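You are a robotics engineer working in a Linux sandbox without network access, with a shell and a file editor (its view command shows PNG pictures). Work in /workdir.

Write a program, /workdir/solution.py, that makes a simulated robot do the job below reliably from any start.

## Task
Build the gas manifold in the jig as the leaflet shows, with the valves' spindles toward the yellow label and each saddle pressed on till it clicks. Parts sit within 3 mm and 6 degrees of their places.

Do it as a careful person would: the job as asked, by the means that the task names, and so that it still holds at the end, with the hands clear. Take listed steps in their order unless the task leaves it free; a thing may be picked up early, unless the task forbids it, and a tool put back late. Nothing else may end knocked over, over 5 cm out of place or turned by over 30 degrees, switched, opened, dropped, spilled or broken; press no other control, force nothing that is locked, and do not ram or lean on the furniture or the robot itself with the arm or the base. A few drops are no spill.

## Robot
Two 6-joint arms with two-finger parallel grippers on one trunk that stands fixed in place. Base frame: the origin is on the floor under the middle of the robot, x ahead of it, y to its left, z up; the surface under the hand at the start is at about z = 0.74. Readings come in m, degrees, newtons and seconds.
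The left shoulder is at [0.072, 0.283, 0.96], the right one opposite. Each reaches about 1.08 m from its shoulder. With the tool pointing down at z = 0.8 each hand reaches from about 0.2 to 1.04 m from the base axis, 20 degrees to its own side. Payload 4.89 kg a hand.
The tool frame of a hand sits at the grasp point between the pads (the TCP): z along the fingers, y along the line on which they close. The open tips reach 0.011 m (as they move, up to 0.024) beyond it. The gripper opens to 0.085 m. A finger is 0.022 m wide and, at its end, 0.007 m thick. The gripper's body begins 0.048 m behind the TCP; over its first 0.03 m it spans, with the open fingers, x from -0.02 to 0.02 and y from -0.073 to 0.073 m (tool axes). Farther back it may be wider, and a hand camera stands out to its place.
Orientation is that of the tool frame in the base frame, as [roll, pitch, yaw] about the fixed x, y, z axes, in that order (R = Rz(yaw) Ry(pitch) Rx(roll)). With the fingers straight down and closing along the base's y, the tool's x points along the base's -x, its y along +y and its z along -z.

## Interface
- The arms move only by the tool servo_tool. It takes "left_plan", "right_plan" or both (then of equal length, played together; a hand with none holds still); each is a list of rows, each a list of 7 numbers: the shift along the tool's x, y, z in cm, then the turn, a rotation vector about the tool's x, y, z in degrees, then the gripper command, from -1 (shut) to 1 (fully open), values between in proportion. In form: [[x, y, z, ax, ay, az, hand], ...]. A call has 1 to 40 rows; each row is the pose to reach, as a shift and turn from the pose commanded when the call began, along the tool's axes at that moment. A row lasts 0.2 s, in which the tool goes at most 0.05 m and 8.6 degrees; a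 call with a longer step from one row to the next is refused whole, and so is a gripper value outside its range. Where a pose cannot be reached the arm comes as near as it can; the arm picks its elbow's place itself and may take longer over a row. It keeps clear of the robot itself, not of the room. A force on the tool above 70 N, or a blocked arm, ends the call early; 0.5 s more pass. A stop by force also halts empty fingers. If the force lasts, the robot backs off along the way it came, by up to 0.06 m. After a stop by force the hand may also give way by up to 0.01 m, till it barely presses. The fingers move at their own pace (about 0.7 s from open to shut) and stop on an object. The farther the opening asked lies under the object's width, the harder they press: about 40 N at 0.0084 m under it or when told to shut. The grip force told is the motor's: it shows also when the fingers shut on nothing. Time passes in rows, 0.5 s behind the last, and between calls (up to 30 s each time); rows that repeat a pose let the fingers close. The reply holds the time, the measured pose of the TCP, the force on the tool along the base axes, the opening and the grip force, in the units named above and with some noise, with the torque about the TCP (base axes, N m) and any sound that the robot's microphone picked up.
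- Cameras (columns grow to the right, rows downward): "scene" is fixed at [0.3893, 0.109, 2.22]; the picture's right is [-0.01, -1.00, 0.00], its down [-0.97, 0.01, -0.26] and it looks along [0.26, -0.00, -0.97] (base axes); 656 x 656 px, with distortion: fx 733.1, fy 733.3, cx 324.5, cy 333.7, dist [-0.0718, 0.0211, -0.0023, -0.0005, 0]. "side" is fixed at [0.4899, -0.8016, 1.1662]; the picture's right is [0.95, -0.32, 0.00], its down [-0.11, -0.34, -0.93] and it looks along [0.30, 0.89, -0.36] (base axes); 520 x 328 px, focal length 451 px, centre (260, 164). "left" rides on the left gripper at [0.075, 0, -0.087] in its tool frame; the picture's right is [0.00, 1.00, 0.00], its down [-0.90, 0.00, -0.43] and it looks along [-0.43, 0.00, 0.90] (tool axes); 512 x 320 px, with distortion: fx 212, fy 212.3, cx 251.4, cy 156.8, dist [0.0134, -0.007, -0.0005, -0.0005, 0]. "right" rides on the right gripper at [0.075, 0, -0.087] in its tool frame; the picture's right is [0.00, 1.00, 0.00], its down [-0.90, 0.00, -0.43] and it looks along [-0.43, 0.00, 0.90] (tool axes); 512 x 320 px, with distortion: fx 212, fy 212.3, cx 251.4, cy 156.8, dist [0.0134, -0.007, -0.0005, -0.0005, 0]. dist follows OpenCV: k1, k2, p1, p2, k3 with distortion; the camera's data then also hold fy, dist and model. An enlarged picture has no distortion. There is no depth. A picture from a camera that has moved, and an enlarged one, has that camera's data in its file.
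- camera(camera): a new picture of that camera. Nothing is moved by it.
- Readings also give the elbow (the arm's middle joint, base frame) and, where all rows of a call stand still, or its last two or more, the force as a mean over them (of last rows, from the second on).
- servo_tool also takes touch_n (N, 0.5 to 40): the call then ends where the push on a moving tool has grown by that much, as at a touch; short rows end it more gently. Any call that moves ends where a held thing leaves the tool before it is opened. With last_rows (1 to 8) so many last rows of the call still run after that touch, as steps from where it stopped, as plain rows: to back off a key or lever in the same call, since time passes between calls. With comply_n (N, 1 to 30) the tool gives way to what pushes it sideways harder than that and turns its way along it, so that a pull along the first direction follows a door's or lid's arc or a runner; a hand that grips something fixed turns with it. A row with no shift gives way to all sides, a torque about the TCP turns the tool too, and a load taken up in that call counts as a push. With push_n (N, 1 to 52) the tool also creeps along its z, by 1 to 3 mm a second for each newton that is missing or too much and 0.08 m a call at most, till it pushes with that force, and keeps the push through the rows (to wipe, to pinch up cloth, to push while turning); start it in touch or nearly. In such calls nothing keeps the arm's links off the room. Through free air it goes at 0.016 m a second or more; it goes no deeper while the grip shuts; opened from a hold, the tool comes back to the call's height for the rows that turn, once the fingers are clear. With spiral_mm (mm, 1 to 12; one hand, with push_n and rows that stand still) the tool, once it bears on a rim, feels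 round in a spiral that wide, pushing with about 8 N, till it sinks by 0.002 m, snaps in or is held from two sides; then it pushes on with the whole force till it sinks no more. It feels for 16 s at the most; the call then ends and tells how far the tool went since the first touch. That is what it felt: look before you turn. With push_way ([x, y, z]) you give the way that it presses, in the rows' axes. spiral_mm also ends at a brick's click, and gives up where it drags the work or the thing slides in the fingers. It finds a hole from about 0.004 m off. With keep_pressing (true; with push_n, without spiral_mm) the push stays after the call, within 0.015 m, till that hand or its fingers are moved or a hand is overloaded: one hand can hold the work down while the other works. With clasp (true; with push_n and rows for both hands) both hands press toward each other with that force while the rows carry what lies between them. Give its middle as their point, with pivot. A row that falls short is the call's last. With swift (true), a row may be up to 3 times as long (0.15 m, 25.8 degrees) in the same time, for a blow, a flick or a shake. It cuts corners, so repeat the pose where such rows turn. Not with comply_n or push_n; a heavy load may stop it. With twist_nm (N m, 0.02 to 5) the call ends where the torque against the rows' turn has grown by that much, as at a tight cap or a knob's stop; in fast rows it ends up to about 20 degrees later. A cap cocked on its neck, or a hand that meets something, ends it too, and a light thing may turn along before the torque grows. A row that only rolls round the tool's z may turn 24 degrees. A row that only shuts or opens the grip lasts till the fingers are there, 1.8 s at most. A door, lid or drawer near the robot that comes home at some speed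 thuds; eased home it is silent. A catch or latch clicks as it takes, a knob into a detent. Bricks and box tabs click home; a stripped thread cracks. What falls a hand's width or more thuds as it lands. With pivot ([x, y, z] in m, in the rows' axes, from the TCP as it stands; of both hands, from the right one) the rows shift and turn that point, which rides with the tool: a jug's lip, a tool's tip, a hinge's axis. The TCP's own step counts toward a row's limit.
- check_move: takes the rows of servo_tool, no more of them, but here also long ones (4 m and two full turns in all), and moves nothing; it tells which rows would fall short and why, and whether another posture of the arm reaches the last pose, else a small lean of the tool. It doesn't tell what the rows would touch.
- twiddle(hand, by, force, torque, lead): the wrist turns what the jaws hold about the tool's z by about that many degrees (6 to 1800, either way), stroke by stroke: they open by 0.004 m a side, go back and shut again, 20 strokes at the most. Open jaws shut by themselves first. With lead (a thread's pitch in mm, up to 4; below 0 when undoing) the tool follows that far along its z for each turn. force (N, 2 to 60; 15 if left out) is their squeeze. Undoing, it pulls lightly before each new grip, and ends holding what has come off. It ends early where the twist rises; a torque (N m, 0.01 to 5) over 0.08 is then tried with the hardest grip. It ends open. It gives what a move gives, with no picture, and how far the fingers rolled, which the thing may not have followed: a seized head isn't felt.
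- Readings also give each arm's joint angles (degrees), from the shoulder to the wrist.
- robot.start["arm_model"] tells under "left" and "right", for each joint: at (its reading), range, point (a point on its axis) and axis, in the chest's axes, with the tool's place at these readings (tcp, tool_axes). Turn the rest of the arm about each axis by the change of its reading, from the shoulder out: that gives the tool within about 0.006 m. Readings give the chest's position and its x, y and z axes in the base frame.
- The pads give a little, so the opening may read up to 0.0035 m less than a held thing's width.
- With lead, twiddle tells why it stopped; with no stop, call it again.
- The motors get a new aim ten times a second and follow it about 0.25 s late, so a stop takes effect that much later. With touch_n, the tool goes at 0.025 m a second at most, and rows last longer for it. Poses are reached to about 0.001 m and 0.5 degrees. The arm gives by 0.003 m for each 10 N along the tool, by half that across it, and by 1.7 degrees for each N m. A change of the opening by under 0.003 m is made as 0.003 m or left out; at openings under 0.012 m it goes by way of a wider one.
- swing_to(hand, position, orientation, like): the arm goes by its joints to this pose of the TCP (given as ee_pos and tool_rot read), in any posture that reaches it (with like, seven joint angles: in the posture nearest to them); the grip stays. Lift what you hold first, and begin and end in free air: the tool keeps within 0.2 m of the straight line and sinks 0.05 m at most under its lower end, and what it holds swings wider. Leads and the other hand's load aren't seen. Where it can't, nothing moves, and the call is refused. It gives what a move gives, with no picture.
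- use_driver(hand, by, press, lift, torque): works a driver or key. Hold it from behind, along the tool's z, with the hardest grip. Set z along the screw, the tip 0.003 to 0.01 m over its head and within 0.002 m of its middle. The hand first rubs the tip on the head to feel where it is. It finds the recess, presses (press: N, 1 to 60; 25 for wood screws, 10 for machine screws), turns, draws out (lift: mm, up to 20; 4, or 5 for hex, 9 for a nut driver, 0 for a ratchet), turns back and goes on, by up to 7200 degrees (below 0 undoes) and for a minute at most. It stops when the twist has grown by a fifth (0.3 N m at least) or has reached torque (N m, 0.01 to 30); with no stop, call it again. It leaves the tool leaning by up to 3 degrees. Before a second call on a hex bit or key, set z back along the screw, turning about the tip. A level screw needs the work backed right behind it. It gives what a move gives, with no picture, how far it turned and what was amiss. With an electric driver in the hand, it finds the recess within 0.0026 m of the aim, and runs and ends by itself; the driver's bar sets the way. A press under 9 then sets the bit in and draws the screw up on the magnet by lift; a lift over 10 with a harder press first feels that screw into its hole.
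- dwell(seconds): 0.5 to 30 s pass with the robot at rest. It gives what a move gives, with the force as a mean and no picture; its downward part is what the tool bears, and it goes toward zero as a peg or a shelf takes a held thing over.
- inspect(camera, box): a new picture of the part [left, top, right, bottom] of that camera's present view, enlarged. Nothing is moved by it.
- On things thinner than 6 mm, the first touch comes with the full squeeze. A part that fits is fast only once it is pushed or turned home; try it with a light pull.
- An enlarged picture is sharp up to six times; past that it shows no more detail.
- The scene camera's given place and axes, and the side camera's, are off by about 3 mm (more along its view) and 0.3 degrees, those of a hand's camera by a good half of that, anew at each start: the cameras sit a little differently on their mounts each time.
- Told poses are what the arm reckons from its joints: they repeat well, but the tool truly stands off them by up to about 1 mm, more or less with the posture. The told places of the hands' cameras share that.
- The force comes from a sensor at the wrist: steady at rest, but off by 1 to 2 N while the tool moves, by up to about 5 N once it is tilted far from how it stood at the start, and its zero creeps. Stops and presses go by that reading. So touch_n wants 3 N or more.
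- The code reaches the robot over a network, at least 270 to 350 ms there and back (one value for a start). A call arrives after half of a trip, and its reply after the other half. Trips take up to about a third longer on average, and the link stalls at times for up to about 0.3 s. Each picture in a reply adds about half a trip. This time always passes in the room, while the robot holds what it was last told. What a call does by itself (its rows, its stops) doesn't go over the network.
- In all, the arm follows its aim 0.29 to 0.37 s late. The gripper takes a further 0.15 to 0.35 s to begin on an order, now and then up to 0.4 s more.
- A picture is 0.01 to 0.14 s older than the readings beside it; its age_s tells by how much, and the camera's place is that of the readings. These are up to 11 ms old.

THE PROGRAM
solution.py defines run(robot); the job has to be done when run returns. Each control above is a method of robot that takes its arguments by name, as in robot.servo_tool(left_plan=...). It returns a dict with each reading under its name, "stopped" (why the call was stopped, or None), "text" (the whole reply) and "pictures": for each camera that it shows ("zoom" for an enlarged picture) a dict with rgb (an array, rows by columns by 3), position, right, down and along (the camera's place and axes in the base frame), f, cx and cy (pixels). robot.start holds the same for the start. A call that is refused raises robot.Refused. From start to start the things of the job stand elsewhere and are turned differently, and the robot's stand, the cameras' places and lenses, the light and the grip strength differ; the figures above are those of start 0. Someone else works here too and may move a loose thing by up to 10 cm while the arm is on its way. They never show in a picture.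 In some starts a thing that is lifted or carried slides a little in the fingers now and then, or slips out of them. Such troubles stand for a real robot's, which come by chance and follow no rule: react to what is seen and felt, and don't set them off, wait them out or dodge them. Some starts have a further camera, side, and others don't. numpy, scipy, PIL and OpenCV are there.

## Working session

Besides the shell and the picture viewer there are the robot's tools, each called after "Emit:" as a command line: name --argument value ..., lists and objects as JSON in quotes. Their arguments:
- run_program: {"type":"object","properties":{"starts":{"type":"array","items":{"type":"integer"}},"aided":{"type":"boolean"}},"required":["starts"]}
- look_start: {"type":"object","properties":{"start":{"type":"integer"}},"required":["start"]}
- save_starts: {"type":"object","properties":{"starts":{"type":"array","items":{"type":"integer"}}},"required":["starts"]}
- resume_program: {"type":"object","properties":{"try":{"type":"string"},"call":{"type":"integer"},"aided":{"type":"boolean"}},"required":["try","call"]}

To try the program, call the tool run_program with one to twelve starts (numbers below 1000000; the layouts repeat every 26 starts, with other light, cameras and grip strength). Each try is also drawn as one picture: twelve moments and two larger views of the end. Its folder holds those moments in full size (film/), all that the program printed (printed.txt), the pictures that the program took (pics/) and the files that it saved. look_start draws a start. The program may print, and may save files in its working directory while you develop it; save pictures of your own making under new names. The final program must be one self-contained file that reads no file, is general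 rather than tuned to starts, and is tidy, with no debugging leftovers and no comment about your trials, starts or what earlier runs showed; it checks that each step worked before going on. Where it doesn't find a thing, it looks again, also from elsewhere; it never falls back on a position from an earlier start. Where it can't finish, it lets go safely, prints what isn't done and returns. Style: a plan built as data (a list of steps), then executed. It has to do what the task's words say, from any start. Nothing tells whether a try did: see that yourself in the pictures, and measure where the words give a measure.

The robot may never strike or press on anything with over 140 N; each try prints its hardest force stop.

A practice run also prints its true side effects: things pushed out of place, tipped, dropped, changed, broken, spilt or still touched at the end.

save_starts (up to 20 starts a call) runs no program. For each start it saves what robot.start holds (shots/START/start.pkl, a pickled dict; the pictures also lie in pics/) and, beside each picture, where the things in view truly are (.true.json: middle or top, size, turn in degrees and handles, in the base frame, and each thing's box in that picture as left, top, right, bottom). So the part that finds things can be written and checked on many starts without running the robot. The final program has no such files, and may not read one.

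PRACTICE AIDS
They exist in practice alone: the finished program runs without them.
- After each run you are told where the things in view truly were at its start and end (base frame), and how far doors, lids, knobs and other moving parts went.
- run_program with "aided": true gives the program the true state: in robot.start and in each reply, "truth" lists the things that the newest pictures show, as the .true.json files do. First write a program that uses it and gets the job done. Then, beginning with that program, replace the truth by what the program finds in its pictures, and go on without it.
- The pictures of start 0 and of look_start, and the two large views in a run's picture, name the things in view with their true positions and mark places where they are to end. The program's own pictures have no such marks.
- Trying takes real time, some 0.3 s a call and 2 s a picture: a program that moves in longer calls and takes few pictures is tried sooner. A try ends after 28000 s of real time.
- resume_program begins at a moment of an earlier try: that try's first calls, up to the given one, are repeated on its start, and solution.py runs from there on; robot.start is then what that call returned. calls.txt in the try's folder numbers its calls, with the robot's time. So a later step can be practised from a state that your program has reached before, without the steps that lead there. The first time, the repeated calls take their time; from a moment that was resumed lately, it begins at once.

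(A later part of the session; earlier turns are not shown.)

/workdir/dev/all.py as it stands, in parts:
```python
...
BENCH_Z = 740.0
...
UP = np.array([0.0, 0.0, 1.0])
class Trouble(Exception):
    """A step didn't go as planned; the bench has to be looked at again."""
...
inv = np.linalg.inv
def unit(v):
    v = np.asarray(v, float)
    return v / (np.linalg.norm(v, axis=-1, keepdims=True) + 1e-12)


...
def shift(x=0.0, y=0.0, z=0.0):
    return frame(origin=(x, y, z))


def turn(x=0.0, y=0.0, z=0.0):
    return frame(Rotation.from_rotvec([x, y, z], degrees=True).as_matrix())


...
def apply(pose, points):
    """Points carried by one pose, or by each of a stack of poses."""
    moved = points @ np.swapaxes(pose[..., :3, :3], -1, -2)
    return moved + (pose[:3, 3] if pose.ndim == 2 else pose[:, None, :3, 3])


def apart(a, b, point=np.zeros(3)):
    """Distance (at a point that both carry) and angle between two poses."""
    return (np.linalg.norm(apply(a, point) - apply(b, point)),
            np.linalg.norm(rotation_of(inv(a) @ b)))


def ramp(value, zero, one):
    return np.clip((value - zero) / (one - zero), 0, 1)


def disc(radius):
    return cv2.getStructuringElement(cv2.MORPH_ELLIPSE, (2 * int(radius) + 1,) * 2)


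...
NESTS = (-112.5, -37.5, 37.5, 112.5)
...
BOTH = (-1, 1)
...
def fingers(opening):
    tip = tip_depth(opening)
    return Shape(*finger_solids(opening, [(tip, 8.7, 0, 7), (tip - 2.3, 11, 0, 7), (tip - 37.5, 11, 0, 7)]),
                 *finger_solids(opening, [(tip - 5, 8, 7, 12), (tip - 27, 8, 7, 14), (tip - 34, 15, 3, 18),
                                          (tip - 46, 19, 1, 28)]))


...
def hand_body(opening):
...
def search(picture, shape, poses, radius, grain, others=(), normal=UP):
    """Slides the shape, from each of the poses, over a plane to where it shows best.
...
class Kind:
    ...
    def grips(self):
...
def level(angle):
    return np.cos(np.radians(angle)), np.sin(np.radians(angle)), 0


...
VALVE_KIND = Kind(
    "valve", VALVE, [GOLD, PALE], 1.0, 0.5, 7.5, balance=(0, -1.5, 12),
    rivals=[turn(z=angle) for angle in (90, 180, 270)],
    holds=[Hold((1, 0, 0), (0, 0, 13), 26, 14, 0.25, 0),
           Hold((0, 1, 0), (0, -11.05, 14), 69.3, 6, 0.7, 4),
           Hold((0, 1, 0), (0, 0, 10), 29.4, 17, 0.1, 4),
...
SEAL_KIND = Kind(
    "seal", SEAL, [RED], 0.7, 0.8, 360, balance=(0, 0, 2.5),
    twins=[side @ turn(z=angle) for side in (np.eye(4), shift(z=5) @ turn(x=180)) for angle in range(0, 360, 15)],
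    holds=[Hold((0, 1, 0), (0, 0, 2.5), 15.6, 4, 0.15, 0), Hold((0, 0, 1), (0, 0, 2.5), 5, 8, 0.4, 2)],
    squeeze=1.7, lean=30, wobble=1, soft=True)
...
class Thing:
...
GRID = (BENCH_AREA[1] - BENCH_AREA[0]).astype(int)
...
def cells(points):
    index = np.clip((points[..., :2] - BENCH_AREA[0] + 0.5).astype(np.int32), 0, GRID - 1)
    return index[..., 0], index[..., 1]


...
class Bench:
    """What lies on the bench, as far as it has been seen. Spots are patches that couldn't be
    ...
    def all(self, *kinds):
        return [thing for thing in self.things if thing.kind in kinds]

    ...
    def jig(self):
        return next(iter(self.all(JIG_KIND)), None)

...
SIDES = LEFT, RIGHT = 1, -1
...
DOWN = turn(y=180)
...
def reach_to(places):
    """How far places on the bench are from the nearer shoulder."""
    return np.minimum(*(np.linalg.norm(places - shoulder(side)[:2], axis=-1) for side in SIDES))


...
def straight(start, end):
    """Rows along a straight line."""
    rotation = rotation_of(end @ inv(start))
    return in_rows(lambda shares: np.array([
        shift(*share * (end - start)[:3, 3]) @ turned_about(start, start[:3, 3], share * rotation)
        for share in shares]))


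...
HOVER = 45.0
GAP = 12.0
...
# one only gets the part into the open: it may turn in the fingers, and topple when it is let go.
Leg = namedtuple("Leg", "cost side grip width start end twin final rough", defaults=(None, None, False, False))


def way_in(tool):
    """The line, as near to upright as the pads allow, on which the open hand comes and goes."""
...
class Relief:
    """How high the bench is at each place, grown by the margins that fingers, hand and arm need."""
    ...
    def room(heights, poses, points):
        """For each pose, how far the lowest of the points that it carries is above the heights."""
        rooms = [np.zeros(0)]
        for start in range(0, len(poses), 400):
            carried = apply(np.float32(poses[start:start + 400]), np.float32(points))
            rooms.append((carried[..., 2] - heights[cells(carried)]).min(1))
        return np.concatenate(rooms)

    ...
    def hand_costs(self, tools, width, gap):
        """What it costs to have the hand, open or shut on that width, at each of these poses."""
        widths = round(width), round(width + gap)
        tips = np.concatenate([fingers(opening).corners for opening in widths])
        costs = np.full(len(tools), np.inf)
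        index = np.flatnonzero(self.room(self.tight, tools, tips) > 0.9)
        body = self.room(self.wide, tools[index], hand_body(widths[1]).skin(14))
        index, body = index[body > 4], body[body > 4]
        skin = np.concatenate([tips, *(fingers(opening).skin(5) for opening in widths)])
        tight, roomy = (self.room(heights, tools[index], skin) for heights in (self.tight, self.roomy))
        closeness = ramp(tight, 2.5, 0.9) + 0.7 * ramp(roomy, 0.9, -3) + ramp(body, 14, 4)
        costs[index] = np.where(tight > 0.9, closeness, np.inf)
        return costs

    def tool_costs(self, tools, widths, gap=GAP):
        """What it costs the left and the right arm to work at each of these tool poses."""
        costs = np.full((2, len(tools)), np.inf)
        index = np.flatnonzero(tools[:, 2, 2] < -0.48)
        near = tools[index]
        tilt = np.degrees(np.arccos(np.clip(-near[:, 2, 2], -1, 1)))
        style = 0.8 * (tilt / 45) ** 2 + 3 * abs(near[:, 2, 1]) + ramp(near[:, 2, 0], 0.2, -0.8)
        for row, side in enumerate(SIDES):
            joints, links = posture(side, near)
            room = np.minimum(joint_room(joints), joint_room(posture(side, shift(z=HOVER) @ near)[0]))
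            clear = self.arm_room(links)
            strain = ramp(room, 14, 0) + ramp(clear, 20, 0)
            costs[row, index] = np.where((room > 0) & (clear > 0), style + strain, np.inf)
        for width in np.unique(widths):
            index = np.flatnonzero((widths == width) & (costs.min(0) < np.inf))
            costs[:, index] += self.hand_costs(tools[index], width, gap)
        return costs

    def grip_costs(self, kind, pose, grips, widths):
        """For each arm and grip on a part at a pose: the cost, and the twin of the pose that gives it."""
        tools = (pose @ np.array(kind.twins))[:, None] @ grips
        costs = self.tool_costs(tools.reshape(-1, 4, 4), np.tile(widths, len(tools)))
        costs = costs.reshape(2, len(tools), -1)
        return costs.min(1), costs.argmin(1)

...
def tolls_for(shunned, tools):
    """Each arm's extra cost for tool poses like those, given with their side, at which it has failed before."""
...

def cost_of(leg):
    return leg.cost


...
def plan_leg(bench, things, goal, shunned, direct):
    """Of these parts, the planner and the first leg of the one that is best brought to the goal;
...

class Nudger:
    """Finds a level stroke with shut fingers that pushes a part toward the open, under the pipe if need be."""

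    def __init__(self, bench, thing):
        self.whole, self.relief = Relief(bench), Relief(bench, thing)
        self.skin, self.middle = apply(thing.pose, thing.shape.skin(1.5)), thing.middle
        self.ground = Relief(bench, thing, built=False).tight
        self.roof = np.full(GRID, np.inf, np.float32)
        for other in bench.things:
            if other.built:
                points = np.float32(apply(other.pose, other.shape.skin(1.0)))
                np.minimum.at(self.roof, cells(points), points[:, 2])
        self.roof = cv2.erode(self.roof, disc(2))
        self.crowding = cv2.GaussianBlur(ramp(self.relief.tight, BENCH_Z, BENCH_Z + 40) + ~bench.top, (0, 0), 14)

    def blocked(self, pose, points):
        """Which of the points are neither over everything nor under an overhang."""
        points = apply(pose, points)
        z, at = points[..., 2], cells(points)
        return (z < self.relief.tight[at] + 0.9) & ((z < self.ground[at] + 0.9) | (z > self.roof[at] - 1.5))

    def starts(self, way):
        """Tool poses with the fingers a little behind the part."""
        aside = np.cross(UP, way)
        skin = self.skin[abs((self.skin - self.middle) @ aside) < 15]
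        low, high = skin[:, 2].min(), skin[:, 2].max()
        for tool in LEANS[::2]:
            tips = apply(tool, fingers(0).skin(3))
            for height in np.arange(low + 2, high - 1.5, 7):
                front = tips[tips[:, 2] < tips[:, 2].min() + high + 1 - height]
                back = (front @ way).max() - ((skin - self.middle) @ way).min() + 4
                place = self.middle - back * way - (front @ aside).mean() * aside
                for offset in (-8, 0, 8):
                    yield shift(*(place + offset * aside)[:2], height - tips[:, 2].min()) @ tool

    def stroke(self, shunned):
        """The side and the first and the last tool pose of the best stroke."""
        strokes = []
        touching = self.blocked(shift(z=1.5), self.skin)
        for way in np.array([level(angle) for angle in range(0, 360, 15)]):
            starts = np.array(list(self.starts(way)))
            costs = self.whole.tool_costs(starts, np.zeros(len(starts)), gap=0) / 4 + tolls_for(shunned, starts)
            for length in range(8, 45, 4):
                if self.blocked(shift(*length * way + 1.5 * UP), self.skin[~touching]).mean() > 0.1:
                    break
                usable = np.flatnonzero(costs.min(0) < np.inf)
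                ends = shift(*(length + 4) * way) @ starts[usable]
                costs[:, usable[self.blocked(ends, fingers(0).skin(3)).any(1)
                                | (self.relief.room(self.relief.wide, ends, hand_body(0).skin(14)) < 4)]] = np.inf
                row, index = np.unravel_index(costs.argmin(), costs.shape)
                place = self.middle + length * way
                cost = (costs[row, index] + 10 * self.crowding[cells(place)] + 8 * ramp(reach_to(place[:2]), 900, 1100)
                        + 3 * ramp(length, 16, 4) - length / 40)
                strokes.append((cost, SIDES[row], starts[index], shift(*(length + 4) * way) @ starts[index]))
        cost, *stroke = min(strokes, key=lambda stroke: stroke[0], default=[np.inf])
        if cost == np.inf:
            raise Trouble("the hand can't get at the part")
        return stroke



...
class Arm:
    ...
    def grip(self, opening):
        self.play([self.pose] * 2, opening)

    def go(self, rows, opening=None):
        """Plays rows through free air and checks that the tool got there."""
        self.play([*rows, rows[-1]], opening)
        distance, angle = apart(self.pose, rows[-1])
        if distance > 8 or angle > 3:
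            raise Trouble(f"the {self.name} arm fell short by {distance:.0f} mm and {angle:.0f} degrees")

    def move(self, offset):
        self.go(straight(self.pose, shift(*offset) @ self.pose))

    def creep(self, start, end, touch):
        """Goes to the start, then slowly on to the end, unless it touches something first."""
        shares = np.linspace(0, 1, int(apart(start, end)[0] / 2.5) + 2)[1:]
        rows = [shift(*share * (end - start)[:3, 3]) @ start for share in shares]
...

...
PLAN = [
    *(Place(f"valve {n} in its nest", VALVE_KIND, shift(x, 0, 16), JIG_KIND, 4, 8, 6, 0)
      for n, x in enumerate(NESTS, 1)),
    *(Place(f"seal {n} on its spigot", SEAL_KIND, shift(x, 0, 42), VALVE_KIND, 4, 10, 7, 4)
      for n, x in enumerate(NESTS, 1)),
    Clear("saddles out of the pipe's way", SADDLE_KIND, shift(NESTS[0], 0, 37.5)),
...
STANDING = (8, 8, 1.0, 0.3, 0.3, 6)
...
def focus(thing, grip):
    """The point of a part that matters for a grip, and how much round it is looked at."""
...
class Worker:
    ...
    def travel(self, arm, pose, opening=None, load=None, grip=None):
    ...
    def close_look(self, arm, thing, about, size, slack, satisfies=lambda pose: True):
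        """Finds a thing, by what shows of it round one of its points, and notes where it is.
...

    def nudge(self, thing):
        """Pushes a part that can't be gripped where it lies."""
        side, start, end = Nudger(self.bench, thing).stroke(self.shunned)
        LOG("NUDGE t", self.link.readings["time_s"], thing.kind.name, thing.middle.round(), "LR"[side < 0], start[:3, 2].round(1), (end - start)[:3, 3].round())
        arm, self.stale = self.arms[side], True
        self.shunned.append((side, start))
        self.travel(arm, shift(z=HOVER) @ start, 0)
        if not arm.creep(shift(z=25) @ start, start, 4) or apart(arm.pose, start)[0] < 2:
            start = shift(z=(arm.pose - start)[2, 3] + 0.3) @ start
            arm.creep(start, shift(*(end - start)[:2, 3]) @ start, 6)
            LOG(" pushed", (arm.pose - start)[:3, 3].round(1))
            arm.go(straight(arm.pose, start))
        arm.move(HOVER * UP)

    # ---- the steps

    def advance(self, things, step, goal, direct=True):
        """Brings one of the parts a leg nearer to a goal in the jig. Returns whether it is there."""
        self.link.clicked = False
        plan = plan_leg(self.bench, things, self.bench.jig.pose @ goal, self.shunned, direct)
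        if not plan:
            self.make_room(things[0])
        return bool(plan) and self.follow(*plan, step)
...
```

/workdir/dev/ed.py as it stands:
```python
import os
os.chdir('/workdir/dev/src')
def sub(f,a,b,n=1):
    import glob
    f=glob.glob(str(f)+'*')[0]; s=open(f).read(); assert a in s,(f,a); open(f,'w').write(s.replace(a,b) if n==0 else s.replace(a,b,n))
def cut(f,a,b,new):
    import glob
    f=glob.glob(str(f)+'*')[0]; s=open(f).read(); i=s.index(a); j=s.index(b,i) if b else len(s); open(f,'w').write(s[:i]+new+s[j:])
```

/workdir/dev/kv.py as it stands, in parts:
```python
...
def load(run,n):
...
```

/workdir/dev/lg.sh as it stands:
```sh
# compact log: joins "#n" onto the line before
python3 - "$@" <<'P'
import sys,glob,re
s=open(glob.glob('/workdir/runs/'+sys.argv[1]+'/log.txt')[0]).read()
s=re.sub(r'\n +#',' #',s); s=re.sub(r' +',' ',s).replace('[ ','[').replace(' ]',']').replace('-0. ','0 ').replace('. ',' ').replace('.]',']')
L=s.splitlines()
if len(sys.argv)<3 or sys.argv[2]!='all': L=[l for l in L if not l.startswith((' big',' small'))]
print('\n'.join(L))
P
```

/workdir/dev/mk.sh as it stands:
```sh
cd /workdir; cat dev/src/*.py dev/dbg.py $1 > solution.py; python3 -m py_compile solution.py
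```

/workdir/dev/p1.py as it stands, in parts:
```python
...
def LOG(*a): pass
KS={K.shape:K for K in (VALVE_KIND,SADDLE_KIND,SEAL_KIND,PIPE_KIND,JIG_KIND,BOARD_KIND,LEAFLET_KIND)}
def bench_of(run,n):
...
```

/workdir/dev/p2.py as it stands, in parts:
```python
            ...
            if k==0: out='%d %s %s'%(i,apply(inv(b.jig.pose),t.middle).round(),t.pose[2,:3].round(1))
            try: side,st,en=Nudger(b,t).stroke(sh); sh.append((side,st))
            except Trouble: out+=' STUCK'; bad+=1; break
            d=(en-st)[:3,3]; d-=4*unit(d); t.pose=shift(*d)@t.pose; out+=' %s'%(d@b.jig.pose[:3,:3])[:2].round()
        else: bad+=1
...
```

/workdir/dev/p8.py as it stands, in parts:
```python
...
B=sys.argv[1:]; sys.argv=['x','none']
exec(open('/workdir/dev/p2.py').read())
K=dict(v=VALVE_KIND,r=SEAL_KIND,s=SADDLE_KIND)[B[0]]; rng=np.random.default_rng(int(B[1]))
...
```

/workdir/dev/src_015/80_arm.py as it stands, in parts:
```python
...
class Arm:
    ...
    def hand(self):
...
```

```bash
cd /workdir; sh dev/lg.sh 035_start106 | sed -n '24,140p' | cut -c1-160
```

```text
LEG t 145.4 valve 4 in its nest L [963 336] w 26.0 c 2.1 tilt [0 -0] 
 look valve 0.04 [20.2 8.9 0] [0 0 3.7] #14
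 look valve 0.0 [-0.3 -11.2 0] [0 0 -7] #15
TROUBLE valve 4 in its nest: the valve isn't where it was
 leaflet 0.98 1297 [0.1 -0.5]
LEG t 183.9 valve 4 in its nest L [919 265] w 26.0 c 1.7 tilt [0 -0] 
 look valve 0.85 [0.6 1 -0.2] [0 0.2 0.8] #17
 shut 26.0 37.3 [0.6 0.1 0.4]
 hand 0.86 [-0.9 0.1 0.3] [0.1 0.1 0.2] 26.0 #18
 look jig 0.8 [-0.3 -0.3 -0.2] [0 0 -0.1] #19
 lowered [0.4 0.2 0.6] [0.4, -0.2, 1.5]
 look valve 0.8 [0.5 -0.4 -0.1] [0.1 0.7 0.2] #20
LEG t 221.2 seal 1 on its spigot R [972 -343] w 15.6 c 2.2 tilt [30 30] 
 look seal 0.9 [0.6 -2.9 -0] [0.1 0 -1.1] #21
 !! [] stopped in row 2 (right hand): the held thing left the tool; the commanded pose is now the measured one
TROUBLE seal 1 on its spigot: stopped in row 2 (right hand): the held thing left the tool; the commanded pose is now the measured one
 leaflet 0.98 1303 [-1.3 1.6]
LEG t 278.1 seal 1 on its spigot R [932 -226] w 15.6 c 2.4 tilt [30 30] 
 look seal 0.9 [0.5 -1.5 -0] [0.1 0 0.3] #23
 shut 14.8 4.1 [0.7 0 -0.6]
 !! [] stopped in row 9 (right hand): the held thing left the tool; the commanded pose is now the measured one
 aside True 13.2 [858 140 851]
 lowered [0.4 1.2 -0.9] [0.0, -0.6, -1.1]
TROUBLE seal 1 on its spigot: stopped in row 9 (right hand): the held thing left the tool; the commanded pose is now the measured one
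 leaflet 0.98 1270 [-0.9 1.5]
 stray 0.88 [861 107 755]
 examine seal [861 108 756] 3 0.78 237 ([860.5, 107.9, 756.4], [0.95, 0.33, 0.02]) #25
LEG t 388.4 seal 1 on its spigot L [863 108] w 15.6 c 6.4 tilt [1 45] [835 418] ROUGH
 look seal 0.64 [0 -0.1 -0.1] [0 0 -2] #26
 look seal 0.66 [0.6 0.1 -1.3] [0 -0.2 -0.9] #27
 shut 12.7 1.5 [0 -0.5 0.8]
 lowered [0.3 0.7 -0.4] [-1.1, -0.9, 4.3]
 leaflet 0.98 1258 [0.5 0.1]
LEG t 453.6 seal 1 on its spigot R [958 -305] w 15.6 c 2.2 tilt [30 30] 
 look seal 0.89 [0.4 -2 -0] [-0.1 0 -0.6] #29
 shut 15.5 42.8 [0 -0.2 -0.3]
 !! [] stopped in row 7 (right hand): the held thing left the tool; the commanded pose is now the measured one
 aside True 13.2 [934 -45 842]
 lowered [0.5 -0.5 -1.4] [-0.7, -1.2, 1.3]
TROUBLE seal 1 on its spigot: stopped in row 7 (right hand): the held thing left the tool; the commanded pose is now the measured one
 leaflet 0.98 1333 [-0.2 2]
LEG t 525.2 seal 1 on its spigot R [945 -266] w 15.6 c 2.4 tilt [30 30] 
 look seal 0.9 [0.5 -1.1 -0] [0 0.1 -0] #31
 shut 15.3 5.0 [0 0.4 0.4]
 hand 0.86 [-0.4 -0.3 0.1] [0.6 -1.6 0.3] 15.3 #32
 look valve 0.92 [-0.4 -1 -0.1] [-0.1 0 0.5] #33
 lowered [-0.1 0.1 -1.1] [-0.2, -1.6, 2.1]
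 look seal 0.93 [0.6 -0.1 0] [-1.9 0.4 -0.1] #34
LEG t 563.1 seal 2 on its spigot R [972 -346] w 15.6 c 2.4 tilt [30 30] 
 look seal 0.91 [-0.2 -1.3 -0] [-0.1 0 -1.3] #35
 shut 12.5 2.3 [-0.2 0.7 -0.3]
 hand 0.81 [0.9 -0.1 0.4] [0.2 -3.2 0.2] 14.8 #36
 look valve 0.89 [-0.6 -0.2 0] [-0.1 0.1 0.1] #37
 lowered [0 -0.1 -0.8] [0.1, -1.3, 2.9]
 look seal 0.97 [0.7 -0.6 -0] [-1.5 -0.2 0.3] #38
LEG t 593.4 seal 3 on its spigot L [837 411] w 15.6 c 3.4 tilt [30 30] 
 look seal 0.89 [-0.1 2.3 0] [0.1 0 0.7] #39
 shut 14.0 0.7 [-1.5 0 1.3]
 hand 0.92 [1.1 0.1 0.4] [0 -4 -0.2] 14.0 #40
 look valve 0.85 [0.5 1.1 -0] [0.2 0 0.2] #41
 lowered [-0.5 -0.1 -1.6] [0.4, 0.3, -0.9]
 look seal 0.95 [-0.6 -0.2 0] [1.5 1 -0.1] #42
LEG t 630.9 seal 4 on its spigot R [941 -93] w 15.6 c 3.4 tilt [30 30] 
 look seal 0.91 [0 -0.4 0] [-0.1 0 0.9] #43
 shut 14.8 1.0 [-0.9 0.1 2.3]
 hand 0.36 [2.4 -0.5 0.4] [0.3 -3.1 0.3] 14.4 #44
 aside True 14.4 [826 -16 859]
 lowered [-0.3 -0.2 -1.3] [-0.4, 0.0, 0.8]
TROUBLE seal 4 on its spigot: the seal isn't in the fingers as it should be
 leaflet 0.98 1310 [-0.5 0.3]
LEG t 705.0 seal 4 on its spigot L [941 -92] w 15.6 c 3.6 tilt [30 30] 
 look seal 0.9 [0.2 0.6 0] [0.1 0 0.5] #46
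 shut 13.2 1.7 [-1.6 0.3 1.5]
 hand 0.85 [1.2 0.5 0.7] [-0.1 -4.2 0.3] 13.2 #47
 look valve 0.82 [0 0.8 -0.1] [0.1 0 0.9] #48
 lowered [0.8 0.3 0.1] [-1.0, 0.2, 1.3]
 look seal 0.27 [1 -0.3 0.5] [-1.8 1.1 0.2] #49
 look seal 0.57 [1.1 -0.4 3.3] [-4.1 0.2 -0.8] #50
TROUBLE seal 4 on its spigot: the seal isn't where it was
 leaflet 0.98 1301 [-0.3 -0.6]
 stray 1.03 [833 -11 787]
 examine seal [831 -12 787] 3 0.77 302 ([830.2, -12.3, 790.1], [-0.41, 0.05, 0.91]) #52
LEG t 800.7 seal 4 on its spigot L [829 -12] w 15.6 c 2.5 tilt [6 30] 
 look seal 0.95 [0.8 -0.2 -0] [0 -4.4 -0.1] #53
 look seal 0.95 [-0.5 -0.2 -2.8] [0.3 -0.5 -0.5] #54
 look seal 0.93 [0 0.1 0] [0 0 2.7] #55
 shut 15.5 5.1 [0.2 0 -0.1]
 !! [] stopped in row 11 (left hand): the held thing left the tool; the commanded pose is now the measured one
 aside True 13.6 [829 -2 854]
 lowered [0.6 0.2 -1.8] [-0.5, -1.0, 1.7]
TROUBLE seal 4 on its spigot: stopped in row 11 (left hand): the held thing left the tool; the commanded pose is now the measured one
 leaflet 0.98 1293 [0.1 0]
 stray 0.63 [817 -41 755]
 examine seal [818 -40 754] 3 0.87 235 ([818.3, -38.8, 751.2], [-0.02, 0.05, 1.0]) #57
TROUBLE seal 4 on its spigot: the hand can't get at the part
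 leaflet 0.98 1268 [-0.2 0.1]
 stray 0.64 [817 -41 755]
 examine seal [818 -40 755] 3 0.89 266 ([818.5, -39.0, 751.2], [-0.01, 0.04, 1.0]) #59
TROUBLE seal 4 on its spigot: the hand can't get at the part
 leaflet 0.98 1301 [0.1 -0]
 stray 0.66 [817 -40 755]
 examine seal [817 -40 755] 3 0.8 219 ([818.0, -39.0, 752.2], [0.0, 0.03, 1.0]) #61
TROUBLE seal 4 on its spigot: the hand can't get at the part
 leaflet 0.76 505 [3.7 2.1]
 stray 0.66 [817 -41 755]
 examine seal [818 -40 755] 3 0.83 216 ([818.4, -38.6, 751.2], [-0.02, 0.03, 1.0]) #63
TROUBLE seal 4 on its spigot: the hand can't get at the part
 leaflet 0.98 1279 [-3.6 -2.1]
 stray 0.63 [817 -41 755]
 examine seal [818 -40 755] 3 0.82 210 ([818.1, -38.9, 751.5], [-0.01, 0.03, 1.0]) #65
TROUBLE seal 4 on its spigot: the hand can't get at the part
```

```bash
cd /workdir && cat > dev/q5.py <<'E'
import glob,re,sys,numpy as np
from collections import Counter
C=Counter()
for r in sorted(glob.glob('/workdir/runs/0[123]*/log.txt')):
    run=r.split('/')[-2]
    if run[:3] not in ('017','018','023','030','031','035',*sys.argv[1:]): continue
    out=[]
    for leg in open(r).read().split('LEG t')[1:]:
        k=leg.split()[1]; k='saddle' if k.startswith('saddle') else k
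        if ' shut ' not in leg and 'left the tool' not in leg: continue
        C[k,'n']+=1
        m=re.search(r' hand ([\d.]+) \[(.*?)\] \[(.*?)\]',leg)
        if 'left the tool' in leg:
            C[k,'lost']+=1; out.append(k[:3]+':LOST'+('(grip)' if ' shut ' not in leg else '(late)' if m else ''))
        elif m:
            t=np.array(m[2].split(),float); a=np.array(m[3].split(),float)
            if np.linalg.norm(t)>2.2 or np.linalg.norm(a)>5.5 or float(m[1])<0.5: C[k,'slid']+=1; out.append('%s:%s%s%s'%(k[:3],t.round().astype(int).tolist(),round(a[1]),'?' if float(m[1])<0.55 else ''))
    if out: print(run,*[o.replace(' ','') for o in out])
print(sorted(C.items()))
E
python3 dev/q5.py
```

```text
017_start3 sad:LOST sad:[-3,0,-1]1
017_start8 val:LOST pip:LOST
018_start12 sea:LOST(grip)
018_start26 pip:[-1,0,0]9 pip:[-20,0,-11]-11
018_start31 val:LOST
023_start10 sea:LOST
023_start11 val:[1,0,4]2 val:LOST sad:LOST
023_start52 val:[0,0,3]-1
023_start53 sad:LOST
023_start54 val:[1,0,2]-1 sad:LOST
030_start107 pip:[1,0,2]-1
030_start116 val:LOST sea:[-1,0,0]7 sad:[-2,0,1]6 sad:[2,0,0]0
030_start138 sea:LOST pip:[0,0,3]-1
030_start62 sad:[-2,0,0]-2
030_start88 val:LOST sea:LOST
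031_start63 sea:LOST sea:LOST
031_start64 val:[0,0,3]-2 val:[1,0,3]2
031_start78 sad:[0,0,-1]-11
031_start79 sea:[3,0,2]4? sea:LOST sea:LOST sea:[4,0,2]-3? sea:LOST sea:LOST(grip)
031_start80 sea:LOST(late) sad:LOST
031_start81 val:[1,0,4]-2 sad:[-1,0,5]0
031_start82 sea:[3,0,1]1? sad:[0,0,0]-11
031_start84 sea:LOST
031_start85 sea:[2,-1,0]-2? sea:[1,0,0]-6 sea:[2,0,1]-1?
035_start104 val:[0,0,4]-2 sad:[0,0,6]-22?
035_start105 pip:[20,0,6]1
035_start106 sea:LOST(grip) sea:LOST sea:LOST sea:[2,0,0]-3? sea:LOST
035_start109 pip:[19,0,6]2
035_start63 val:[1,0,12]0 val:LOST val:[1,0,3]-2
035_start80 val:LOST val:LOST pip:[21,0,7]2
[(('pipe', 'lost'), 1), (('pipe', 'n'), 51), (('pipe', 'slid'), 7), (('saddle', 'lost'), 5), (('saddle', 'n'), 290), (('saddle', 'slid'), 8), (('seal', 'lost'), 16), (('seal', 'n'), 215), (('seal', 'slid'), 8), (('valve', 'lost'), 8), (('valve', 'n'), 218), (('valve', 'slid'), 9)]
```

```bash
cd /workdir && python3 dev/kv.py 035_start106 a 4 400 32 36 44 47 49 50 55 57
```

```text
(no output)
```

View /workdir/v/a.png

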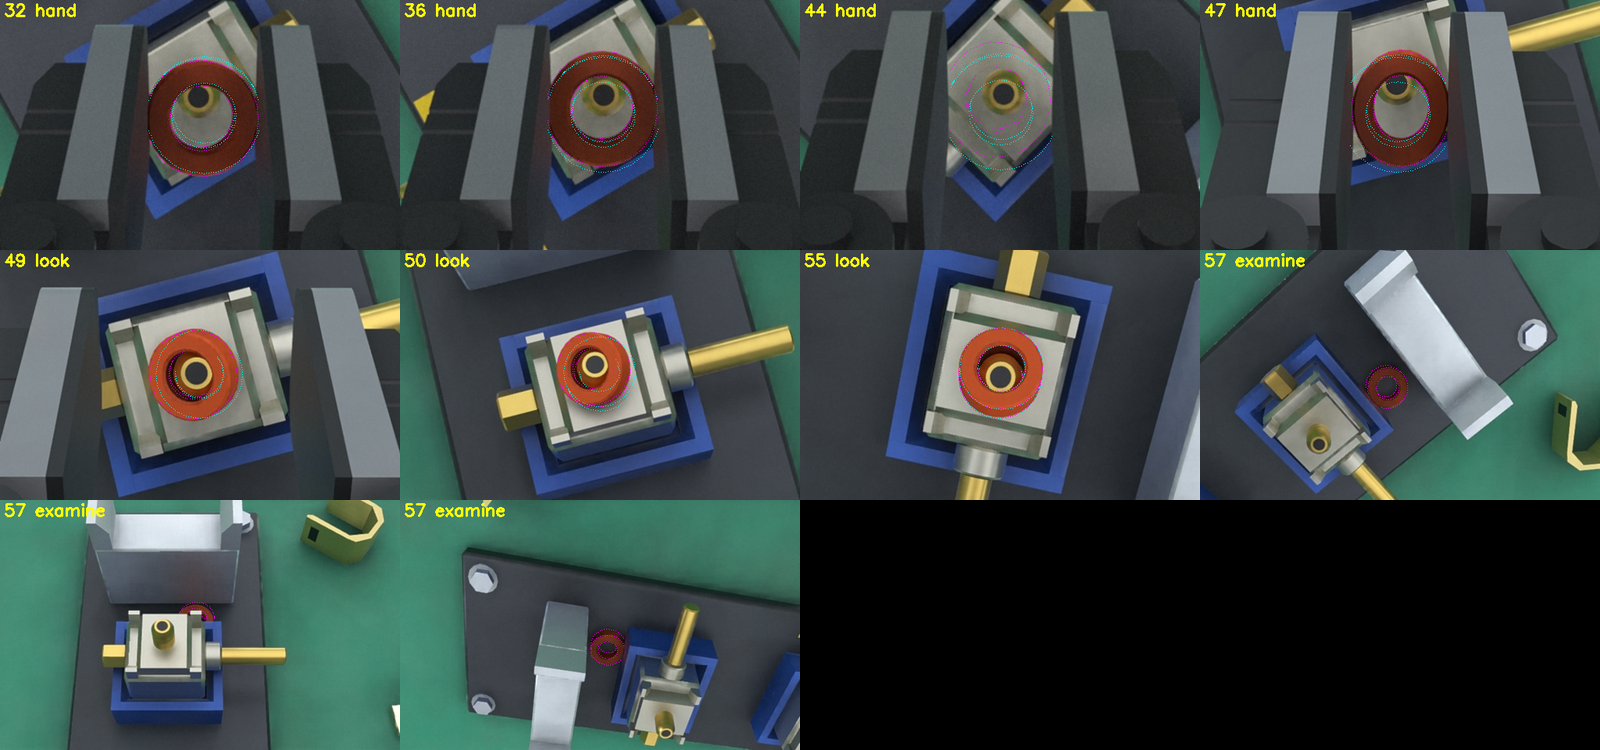

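```bash
cd /workdir && python3 - <<'E'
exec(open('/workdir/dev/ed.py').read())
cut(70,'class Nudger:',None,'''class Nudger:
    """Finds a level stroke that pushes a part to where it can be gripped, under an overhang if need be:
    with shut fingers or, where there is little room, with one finger of the open hand."""

    def __init__(self, bench, thing, shunned):
        self.thing, self.shunned = thing, shunned
        self.whole, self.relief = Relief(bench), Relief(bench, thing)
        self.skin = apply(thing.pose, thing.shape.skin(1.5))
        self.ground = Relief(bench, thing, built=False).tight
        self.roof = np.full(GRID, np.inf, np.float32)
        for other in bench.things:
            if other.built:
                points = np.float32(apply(other.pose, other.shape.skin(1.0)))
                np.minimum.at(self.roof, cells(points), points[:, 2])
        self.roof = cv2.erode(self.roof, disc(2))
        self.crowding = cv2.GaussianBlur(ramp(self.relief.tight, BENCH_Z, BENCH_Z + 40) + ~bench.top, (0, 0), 14)

    def blocked(self, pose, points):
        """Which of the points are neither over everything nor under an overhang."""
        points = apply(np.float32(pose), np.float32(points))
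        z, at = points[..., 2], cells(points)
        return (z < self.relief.tight[at] + 0.9) & ((z < self.ground[at] + 0.9) | (z > self.roof[at] - 1.5))

    def contacts(self, heading, opening):
        """Tool poses with a flat side of the fingers, or of one of them, against the back of the part."""
        way, aside, middle = np.array(level(heading)), np.array(level(heading + 90)), self.thing.middle
        skin = self.skin[abs((self.skin - middle) @ aside) < 15]
        low, high = skin[:, 2].min(), skin[:, 2].max()
        pusher = fingers(opening).skin(3)
        pusher = pusher[pusher[:, 1] > 0] if opening else pusher
        for yaw, lean in itertools.product(range(0, 360, 90), range(-45, 46, 15)):
            tool = turn(z=heading + yaw) @ DOWN @ turn(y=lean)
            tips = apply(tool, pusher)
            for height in np.arange(low + 2, high - 1.5, 8):
                front = tips[tips[:, 2] < tips[:, 2].min() + high + 1 - height]
                back = (front @ way).max() - ((skin - middle) @ way).min()
                place = middle - back * way - (front @ aside).mean() * aside
                yield shift(*place[:2], height - tips[:, 2].min()) @ tool

    def strokes(self, heading, opening):
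        """For each length that the part can be pushed that way, the best stroke."""
        way, aside = np.array(level(heading)), np.array(level(heading + 90))
        offsets, run_ups = (grid.ravel() for grid in np.meshgrid(np.arange(-6, 7, 1.5), (4, 12, 20)))
        contacts = np.array(list(self.contacts(heading, opening)))
        starts = np.concatenate([shift(*offset * aside - run_up * way) @ contacts
                                 for offset, run_up in zip(offsets, run_ups)])
        offsets, run_ups = offsets.repeat(len(contacts)), run_ups.repeat(len(contacts))
        costs = self.whole.tool_costs(starts, np.full(len(starts), opening), gap=0) / 4
        costs += tolls_for(self.shunned, starts) + abs(offsets) / 4 + run_ups / 20 + (opening > 0)
        for length in range(-16, 49, 4):
            moving = np.flatnonzero((costs.min(0) < np.inf) & (run_ups > -length))
            ends = starts[moving]
            ends[:, :3, 3] += np.outer(run_ups[moving] + length, way)
            costs[:, moving[self.blocked(ends, fingers(opening).skin(4)).any(1)
                            | (self.relief.room(self.relief.wide, ends, hand_body(opening).skin(14)) < 4)]] = np.inf
            if costs.min() == np.inf or length > 0 and not self.can_slide(length * way):
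                return
            if length > 0 and length % 8 == 0:
                row, index = np.unravel_index(costs.argmin(), costs.shape)
                place = self.thing.middle + length * way
                cost = (costs[row, index] + 10 * self.crowding[cells(place)] + 8 * ramp(reach_to(place[:2]), 900, 1100)
                        + 3 * ramp(length, 16, 4) - length / 40)
                end = shift(*(run_ups[index] + length) * way) @ starts[index]
                yield Stroke(cost, SIDES[row], opening, starts[index], end, length * way)

    def can_slide(self, offset):
        touching = self.blocked(shift(z=1.5), self.skin)
        return self.blocked(shift(*offset + 1.5 * UP), self.skin[~touching]).mean() < 0.1

    def frees(self, stroke):
        kind, pose = self.thing.kind, shift(*stroke.offset) @ self.thing.pose
        return self.relief.grip_costs(kind, pose, kind.grips().poses, kind.grips().widths)[0].min() < np.inf

    def best_stroke(self):
        strokes = sorted((stroke for heading in range(0, 360, 15) if self.can_slide(8 * np.array(level(heading)))
                          for opening in (0, 35, 55, 80) for stroke in self.strokes(heading, opening)), key=cost_of)
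        if not strokes:
            raise Trouble(f"the hand can't get at the {self.thing.kind.name}")
        return next(filter(self.frees, strokes[:60]), strokes[0])


''')
sub(70,'''defaults=(None, None, False, False))
''','''defaults=(None, None, False, False))
# A push that is to move a part by an offset.
Stroke = namedtuple("Stroke", "cost side opening start end offset")
''')
sub(70,'''def cost_of(leg):
    return leg.cost
''','''def cost_of(move):
    return move.cost
''')
cut(90,'    def nudge(self, thing):','    # ---- the steps','''    def nudge(self, thing):
        """Pushes a part that can't be gripped where it lies; one that was only seen from afar gets a look instead."""
        _, side, opening, start, end, _ = Nudger(self.bench, thing, self.shunned).best_stroke()
        LOG("NUDGE t", self.link.readings["time_s"], thing.kind.name, thing.middle.round(), "LR"[side < 0], opening, start[:3, 2].round(1), (end - start)[:3, 3].round())
        arm = self.arms[side]
        self.travel(arm, shift(z=HOVER) @ start, opening)
        if not thing.seen_close:
            self.close_look(arm, thing, *focus(thing, inv(thing.pose) @ start), STANDING)
            return
        self.shunned.append((side, start))
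        self.stale = True
        if not arm.creep(shift(z=HOVER - 5) @ start, start, 4) or apart(arm.pose, start)[0] < 2:
            start = shift(z=(arm.pose - start)[2, 3] + 0.3) @ start
            arm.creep(start, shift(*(end - start)[:2, 3]) @ start, 6)
            LOG(" pushed", (arm.pose - start)[:3, 3].round(1))
            arm.creep(arm.pose, start, 8)
        arm.move(HOVER * UP)

''')
E
python3 - <<'E'
s=open('/workdir/dev/p2.py').read()
s=s.replace("try: side,st,en=Nudger(b,t).stroke(sh); sh.append((side,st))","try: S=Nudger(b,t,sh).best_stroke(); sh.append((S.side,S.start))")
s=s.replace("d=(en-st)[:3,3]; d-=4*unit(d); t.pose=shift(*d)@t.pose; out+=' %s'%(d@b.jig.pose[:3,:3])[:2].round()","d=S.offset; t.pose=shift(*d)@t.pose; out+=' o%d %s'%(S.opening,(d@b.jig.pose[:3,:3])[:2].round())")
open('/workdir/dev/p2.py','w').write(s)
E
cat > dev/d5.py <<'E'
# seals at chosen places on the jig plate
import sys
A=sys.argv[1:]; sys.argv=['x']
exec(open('/workdir/dev/p1.py').read())
d=load('/workdir/runs/'+A[0],1)
b=bench_of(A[0],1); b.bare|=b.top&~b.clutter; J=b.jig.pose; print(J[:3,3].round())
for t,x in zip(b.all(VALVE_KIND),NESTS): t.pose=J@shift(x,0,16); t.built=True
t=b.all(SEAL_KIND)[0]; goal=J@shift(NESTS[3],0,46)
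for x,y in [(139.5,-11.6),(142,5),(143,20),(-141,0),(-140,-15),(-143,18),(-44,-32),(-37,-31),(30,-36),(135,39),(112,31),(37,30),(-177,22),(178,0),(160,-37),(-160,37),(0,0),(-11,10)]:
    t.pose=J@shift(x,y,8.2); t0=time.time(); out=''; sh=[]
    for k in range(3):
        pl=plan_leg(b,[t],goal,[],True)
        if pl: out+=' rough' if pl[1].rough else ' ok'; break
        try: S=Nudger(b,t,sh).best_stroke(); sh.append((S.side,S.start))
        except Trouble: out+=' STUCK'; break
        t.pose=shift(*S.offset)@t.pose; out+=' o%d %s z%s'%(S.opening,(S.offset@J[:3,:3])[:2].round(),(S.start[:3,2]@J[:3,:3]).round(1))
        if abs(apply(inv(J),t.middle)[1])>42: t.pose[2,3]=740
    print((x,y),out,'%.0fs'%(time.time()-t0),flush=True)
E
(timeout 560 python3 dev/d5.py 035_start89 > /tmp/v.txt 2>&1 &); timeout 560 python3 dev/d5.py 035_start106; sleep 20; cat /tmp/v.txt
```

```text
[826. 102. 740.]
(139.5, -11.6)  o35 [ -0. -48.] z[ 0. -0. -1.] ok 6s
(142, 5)  o35 [ 0. 48.] z[ 0. -0. -1.] ok 5s
(143, 20)  o35 [ 0. 48.] z[ 0. -0. -1.] ok 6s
(-141, 0)  STUCK 5s
(-140, -15)  o80 [0. 8.] z[ 0.   0.7 -0.7] STUCK 10s
(-143, 18)  STUCK 5s
(-44, -32)  o80 [ 8. -0.] z[ 0. -0. -1.] ok 7s
(-37, -31)  ok 1s
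(30, -36)  o80 [ 8. -2.] z[ 0. -0. -1.] ok 8s
(135, 39)  ok 1s
(112, 31)  rough 5s
(37, 30)  ok 1s
(-177, 22)  STUCK 6s
(178, 0)  rough 5s
(160, -37)  ok 1s
(-160, 37)  ok 1s
(0, 0)  ok 1s
(-11, 10)  ok 1s
[879.  47. 740.]
(139.5, -11.6)  o35 [  0. -48.] z[-0. -0. -1.] ok 7s
(142, 5)  o35 [  0. -16.] z[-0. -0. -1.] STUCK 11s
(143, 20)  o35 [-0. 48.] z[-0. -0. -1.] ok 6s
(-141, 0)  STUCK 5s
(-140, -15)  STUCK 5s
(-143, 18)  STUCK 5s
(-44, -32)  o55 [8. 0.] z[ 0.3  0.  -1. ] ok 7s
(-37, -31)  ok 1s
(30, -36)  o0 [8. 0.] z[ 0.3  0.  -1. ] ok 7s
```

```bash
cd /workdir && cat > dev/d6.py <<'E'
import sys
A=sys.argv[1:]; sys.argv=['x']
exec(open('/workdir/dev/p1.py').read())
d=load('/workdir/runs/035_start106',1)
b=Bench(); b.things=[Thing(KS[o.shape],o.pose) for o in d['O']]; b.top[:]=True; b.bare[:]=True; J=b.jig.pose
for t,x in zip(b.all(VALVE_KIND),NESTS): t.pose=J@shift(x,0,16); t.built=True
t=b.all(SEAL_KIND)[0]
t.pose=J@shift(139.5,-11.6,8.2)
S=Nudger(b,t,[]).best_stroke(); print((inv(J)@S.start).round(1),S.opening,S.cost)
P=apply(inv(J)@S.start,fingers(S.opening).corners); print(P[P[:,2]<18].round(1))
P=apply(inv(J)@S.start,hand_body(S.opening).skin(14)); print(P[P[:,2]<66].round(1))
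E
python3 dev/d6.py
```

```text
[[ -0.   -1.    0.  165.3]
 [ -1.    0.   -0.   11.2]
 [  0.   -0.   -1.   33.5]
 [  0.    0.    0.    1. ]] 35 2.006360203027725
[[189.8  22.2  12.5]
 [182.8  22.2  12.5]
 [147.8  22.2  12.5]
 [140.8  22.2  12.5]
 [189.8  19.9  10.2]
 [182.8  19.9  10.2]
 [147.8  19.9  10.2]
 [140.8  19.9  10.2]
 [194.8  19.2  15.2]
 [189.8  19.2  15.2]
 [140.8  19.2  15.2]
 [135.8  19.2  15.2]
 [192.3  11.2  15.2]
 [186.3  11.2  10.2]
 [144.3  11.2  10.2]
 [138.3  11.2  15.2]
 [194.8   3.2  15.2]
 [189.8   3.2  15.2]
 [140.8   3.2  15.2]
 [135.8   3.2  15.2]
 [189.8   2.5  10.2]
 [182.8   2.5  10.2]
 [147.8   2.5  10.2]
 [140.8   2.5  10.2]
 [189.8   0.2  12.5]
 [182.8   0.2  12.5]
 [147.8   0.2  12.5]
 [140.8   0.2  12.5]]
[[214.8  31.2  66. ]
 [210.8  31.2  56.2]
 [197.9  31.2  66. ]
 [204.1  31.2  56.2]
 [189.5  31.2  66. ]
 [190.6  31.2  56.2]
 [181.   31.2  66. ]
 [149.7  31.2  66. ]
 [141.2  31.2  66. ]
 [140.1  31.2  56.2]
 [132.7  31.2  66. ]
 [126.6  31.2  56.2]
 [115.8  31.2  66. ]
 [119.8  31.2  56.2]
 [214.8  17.8  66. ]
 [210.8  17.8  56.2]
 [204.1  21.2  56.2]
 [190.6  21.2  56.2]
 [181.   17.8  66. ]
 [149.7  17.8  66. ]
 [140.1  21.2  56.2]
 [126.6  21.2  56.2]
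 [115.8  17.9  66. ]
 [119.8  17.9  56.2]
 [204.1  14.5  56.2]
 [190.6  14.5  56.2]
 [140.1  14.5  56.2]
 [126.6  14.5  56.2]
 [214.8   4.5  66. ]
 [210.8   4.5  56.2]
 [204.1   1.2  56.2]
 [190.6   1.2  56.2]
 [181.    4.5  66. ]
 [149.7   4.5  66. ]
 [140.1   1.2  56.2]
 [126.6   1.2  56.2]
 [115.8   4.5  66. ]
 [119.8   4.5  56.2]
 [214.8  -8.8  66. ]
 [210.8  -8.8  56.2]
 [197.9  -8.8  66. ]
 [204.1  -8.8  56.2]
 [189.4  -8.8  66. ]
 [190.6  -8.8  56.2]
 [181.   -8.8  66. ]
 [149.7  -8.8  66. ]
 [141.2  -8.8  66. ]
 [140.1  -8.8  56.2]
 [132.7  -8.8  66. ]
 [126.6  -8.8  56.2]
 [115.8  -8.8  66. ]
 [119.8  -8.8  56.2]]
```

```bash
cd /workdir && python3 - <<'E'
exec(open('/workdir/dev/ed.py').read())
sub(70,'''    def tool_costs(self, tools, widths, gap=GAP):
        """What it costs the left and the right arm to work at each of these tool poses."""
''','''    def arm_costs(self, tools):
        """What it costs the left and the right arm to reach each of these tool poses."""
''')
sub(70,'''np.inf)
        for width in np.unique(widths):
''','''np.inf)
        return costs

    def tool_costs(self, tools, widths, gap=GAP):
        """What it costs the left and the right arm to work at each of these tool poses."""
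        costs = self.arm_costs(tools)
        for width in np.unique(widths):
''')
sub(70,'''        costs = self.whole.tool_costs(starts, np.full(len(starts), opening), gap=0) / 4
        costs += tolls_for(self.shunned, starts) + abs(offsets) / 4 + run_ups / 20 + (opening > 0)
''','''        knuckles, body = hand_body(opening).skin(5), hand_body(opening).skin(14)
        hand = np.concatenate([fingers(opening).skin(4), knuckles[knuckles[:, 2] > -53]])
        costs = self.whole.arm_costs(starts) / 4 + tolls_for(self.shunned, starts)
        costs += abs(offsets) / 4 + run_ups / 20 + (opening > 0)
        costs[:, self.whole.room(self.whole.tight, starts, hand) < 0.9] = np.inf
''')
sub(70,'''            costs[:, moving[self.blocked(ends, fingers(opening).skin(4)).any(1)
                            | (self.relief.room(self.relief.wide, ends, hand_body(opening).skin(14)) < 4)]] = np.inf
''','''            costs[:, moving] += np.where(self.relief.arm_costs(ends) < np.inf, 0, np.inf)
            costs[:, moving[self.blocked(ends, hand).any(1)
                            | (self.relief.room(self.relief.wide, ends, body[body[:, 2] < -53]) < 4)]] = np.inf
''')
sub(70,"for opening in (0, 35, 55, 80)","for opening in (0, 30, 55, 80)")
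E
sed -i 's/^b=bench_of(A\[0\],1);/b=Bench(); b.things=[Thing(KS[o.shape],o.pose) for o in d["O"]]; b.top[20:-20,20:-20]=True;/' dev/d5.py
(timeout 560 python3 dev/d5.py 035_start89 > /tmp/v.txt 2>&1 &); timeout 560 python3 dev/d5.py 035_start106; sleep 30; cat /tmp/v.txt
```

```text
[826. 102. 740.]
(139.5, -11.6)  o30 [ -0. -48.] z[ 0. -0. -1.] ok 9s
(142, 5)  o30 [ 0. 48.] z[ 0. -0. -1.] ok 7s
(143, 20)  o30 [ 0. 48.] z[ 0. -0. -1.] ok 7s
(-141, 0)  STUCK 6s
(-140, -15)  STUCK 6s
(-143, 18)  STUCK 7s
(-44, -32)  o55 [ 8. -0.] z[ 0. -0. -1.] ok 11s
(-37, -31)  ok 1s
(30, -36)  o0 [ 8. -0.] z[ 0. -0. -1.] ok 13s
(135, 39)  ok 1s
(112, 31)  rough 6s
(37, 30)  ok 1s
(-177, 22)  STUCK 7s
(178, 0)  rough 5s
(160, -37)  ok 1s
(-160, 37)  ok 1s
(0, 0)  ok 1s
(-11, 10)  ok 1s
[879.  47. 740.]
(139.5, -11.6)  o55 [  0. -48.] z[-0. -0. -1.] ok 8s
(142, 5)  o55 [  0. -24.] z[-0. -0. -1.] o30 [  0. -48.] z[-0.   0.3 -1. ] ok 14s
(143, 20)  o55 [-0. 48.] z[-0. -0. -1.] ok 7s
(-141, 0)  STUCK 7s
(-140, -15)  STUCK 7s
(-143, 18)  STUCK 7s
(-44, -32)  o80 [ 8. -2.] z[-0. -0. -1.] ok 10s
(-37, -31)  ok 1s
(30, -36)  o0 [8. 0.] z[ 0.3  0.  -1. ] ok 13s
(135, 39)  o80 [46. 13.] z[-0.2 -0.1 -1. ] rough 17s
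(112, 31)  o80 [-24.  -0.] z[ 0.3  0.  -1. ] ok 8s
(37, 30)  ok 1s
(-177, 22)  STUCK 6s
(178, 0)  rough 5s
(160, -37)  ok 1s
(-160, 37)  o80 [-48.  -0.] z[-0. -0. -1.] ok 8s
(0, 0)  ok 1s
```

```bash
cd /workdir && python3 - <<'E'
exec(open('/workdir/dev/ed.py').read())
sub(70,'''        pusher = fingers(opening).skin(3)
        pusher = pusher[pusher[:, 1] > 0] if opening else pusher
        for yaw, lean in itertools.product(range(0, 360, 90), range(-45, 46, 15)):
''','''        both = fingers(opening).skin(3)
        pushers = [both[both[:, 1] * side > 0] for side in BOTH] if opening else [both]
        for pusher, yaw, lean in itertools.product(pushers, range(0, 360, 90), range(-45, 46, 15)):
''')
E
(timeout 560 python3 dev/d5.py 035_start89 > /tmp/v.txt 2>&1 &); timeout 560 python3 dev/d5.py 035_start106; sleep 40; cat /tmp/v.txt
```

```text
[826. 102. 740.]
(139.5, -11.6)  o30 [ -0. -48.] z[ 0. -0. -1.] ok 8s
(142, 5)  o30 [ 0. 48.] z[ 0. -0. -1.] ok 7s
(143, 20)  o30 [ 0. 48.] z[ 0. -0. -1.] ok 8s
(-141, 0)  o55 [ 0. 48.] z[ 0. -0. -1.] ok 7s
(-140, -15)  o55 [ -0. -48.] z[ 0. -0. -1.] ok 7s
(-143, 18)  o55 [ 0. 48.] z[ 0. -0. -1.] ok 7s
(-44, -32)  o55 [ 8. -0.] z[ 0. -0. -1.] ok 12s
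(-37, -31)  ok 1s
(30, -36)  o0 [ 8. -0.] z[ 0. -0. -1.] ok 14s
(135, 39)  ok 1s
(112, 31)  rough 5s
(37, 30)  ok 1s
(-177, 22)  STUCK 7s
(178, 0)  rough 5s
(160, -37)  ok 1s
(-160, 37)  ok 1s
(0, 0)  ok 1s
(-11, 10)  ok 1s
[879.  47. 740.]
(139.5, -11.6)  o55 [  0. -48.] z[-0. -0. -1.] ok 8s
(142, 5)  o55 [  0. -24.] z[-0. -0. -1.] o30 [  0. -48.] z[-0.   0.3 -1. ] ok 14s
(143, 20)  o55 [-0. 48.] z[-0. -0. -1.] ok 7s
(-141, 0)  o55 [-0. 48.] z[-0. -0. -1.] ok 7s
(-140, -15)  STUCK 6s
(-143, 18)  STUCK 6s
(-44, -32)  o80 [ 8. -2.] z[-0. -0. -1.] ok 11s
(-37, -31)  ok 1s
(30, -36)  o0 [8. 0.] z[ 0.3  0.  -1. ] ok 15s
(135, 39)  o80 [46. 13.] z[-0.2 -0.1 -1. ] rough 20s
(112, 31)  o80 [-48.  -0.] z[ 0.5  0.  -0.9] ok 9s
(37, 30)  ok 1s
(-177, 22)  STUCK 7s
(178, 0)  rough 5s
(160, -37)  ok 1s
(-160, 37)  o80 [-46.  12.] z[ 0.3 -0.1 -1. ] ok 10s
(0, 0)  ok 1s
(-11, 10)  ok 1s
```

```bash
cd /workdir && python3 - <<'E'
exec(open('/workdir/dev/ed.py').read())
sub(70,"np.arange(-6, 7, 1.5)","np.arange(-6, 6.5, 0.75)")
E
cat > dev/inject2.py <<'E'
# dev only: drops every seal once by the jig, on purpose
_fit=Worker.fit; _rng=[None]; _dropped=set()
def _fit2(self,arm,thing,leg,step):
    if _rng[0] is None: _rng[0]=np.random.default_rng(int(self.link.robot.start['pictures']['scene']['rgb'].sum()))
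    r=_rng[0]
    if step.name not in _dropped and thing.kind is SEAL_KIND:
        _dropped.add(step.name); x=step.seat[0,3]
        off=(np.sign(x)*28,r.uniform(-15,15),-18) if abs(x)>100 else (r.uniform(-15,15),r.choice([-32,32]),-22)
        arm.go(straight(arm.pose,shift(*self.bench.jig.pose[:3,:3]@np.array(off))@arm.pose))
        w=arm.opening; arm.grip(arm.width+8); arm.grip(w)
        raise Trouble('INJECTED drop')
    return _fit(self,arm,thing,leg,step)
Worker.fit=_fit2
PLAN[8:]=[]
E
sh dev/mk.sh dev/inject2.py
```

```text
(no output)
```

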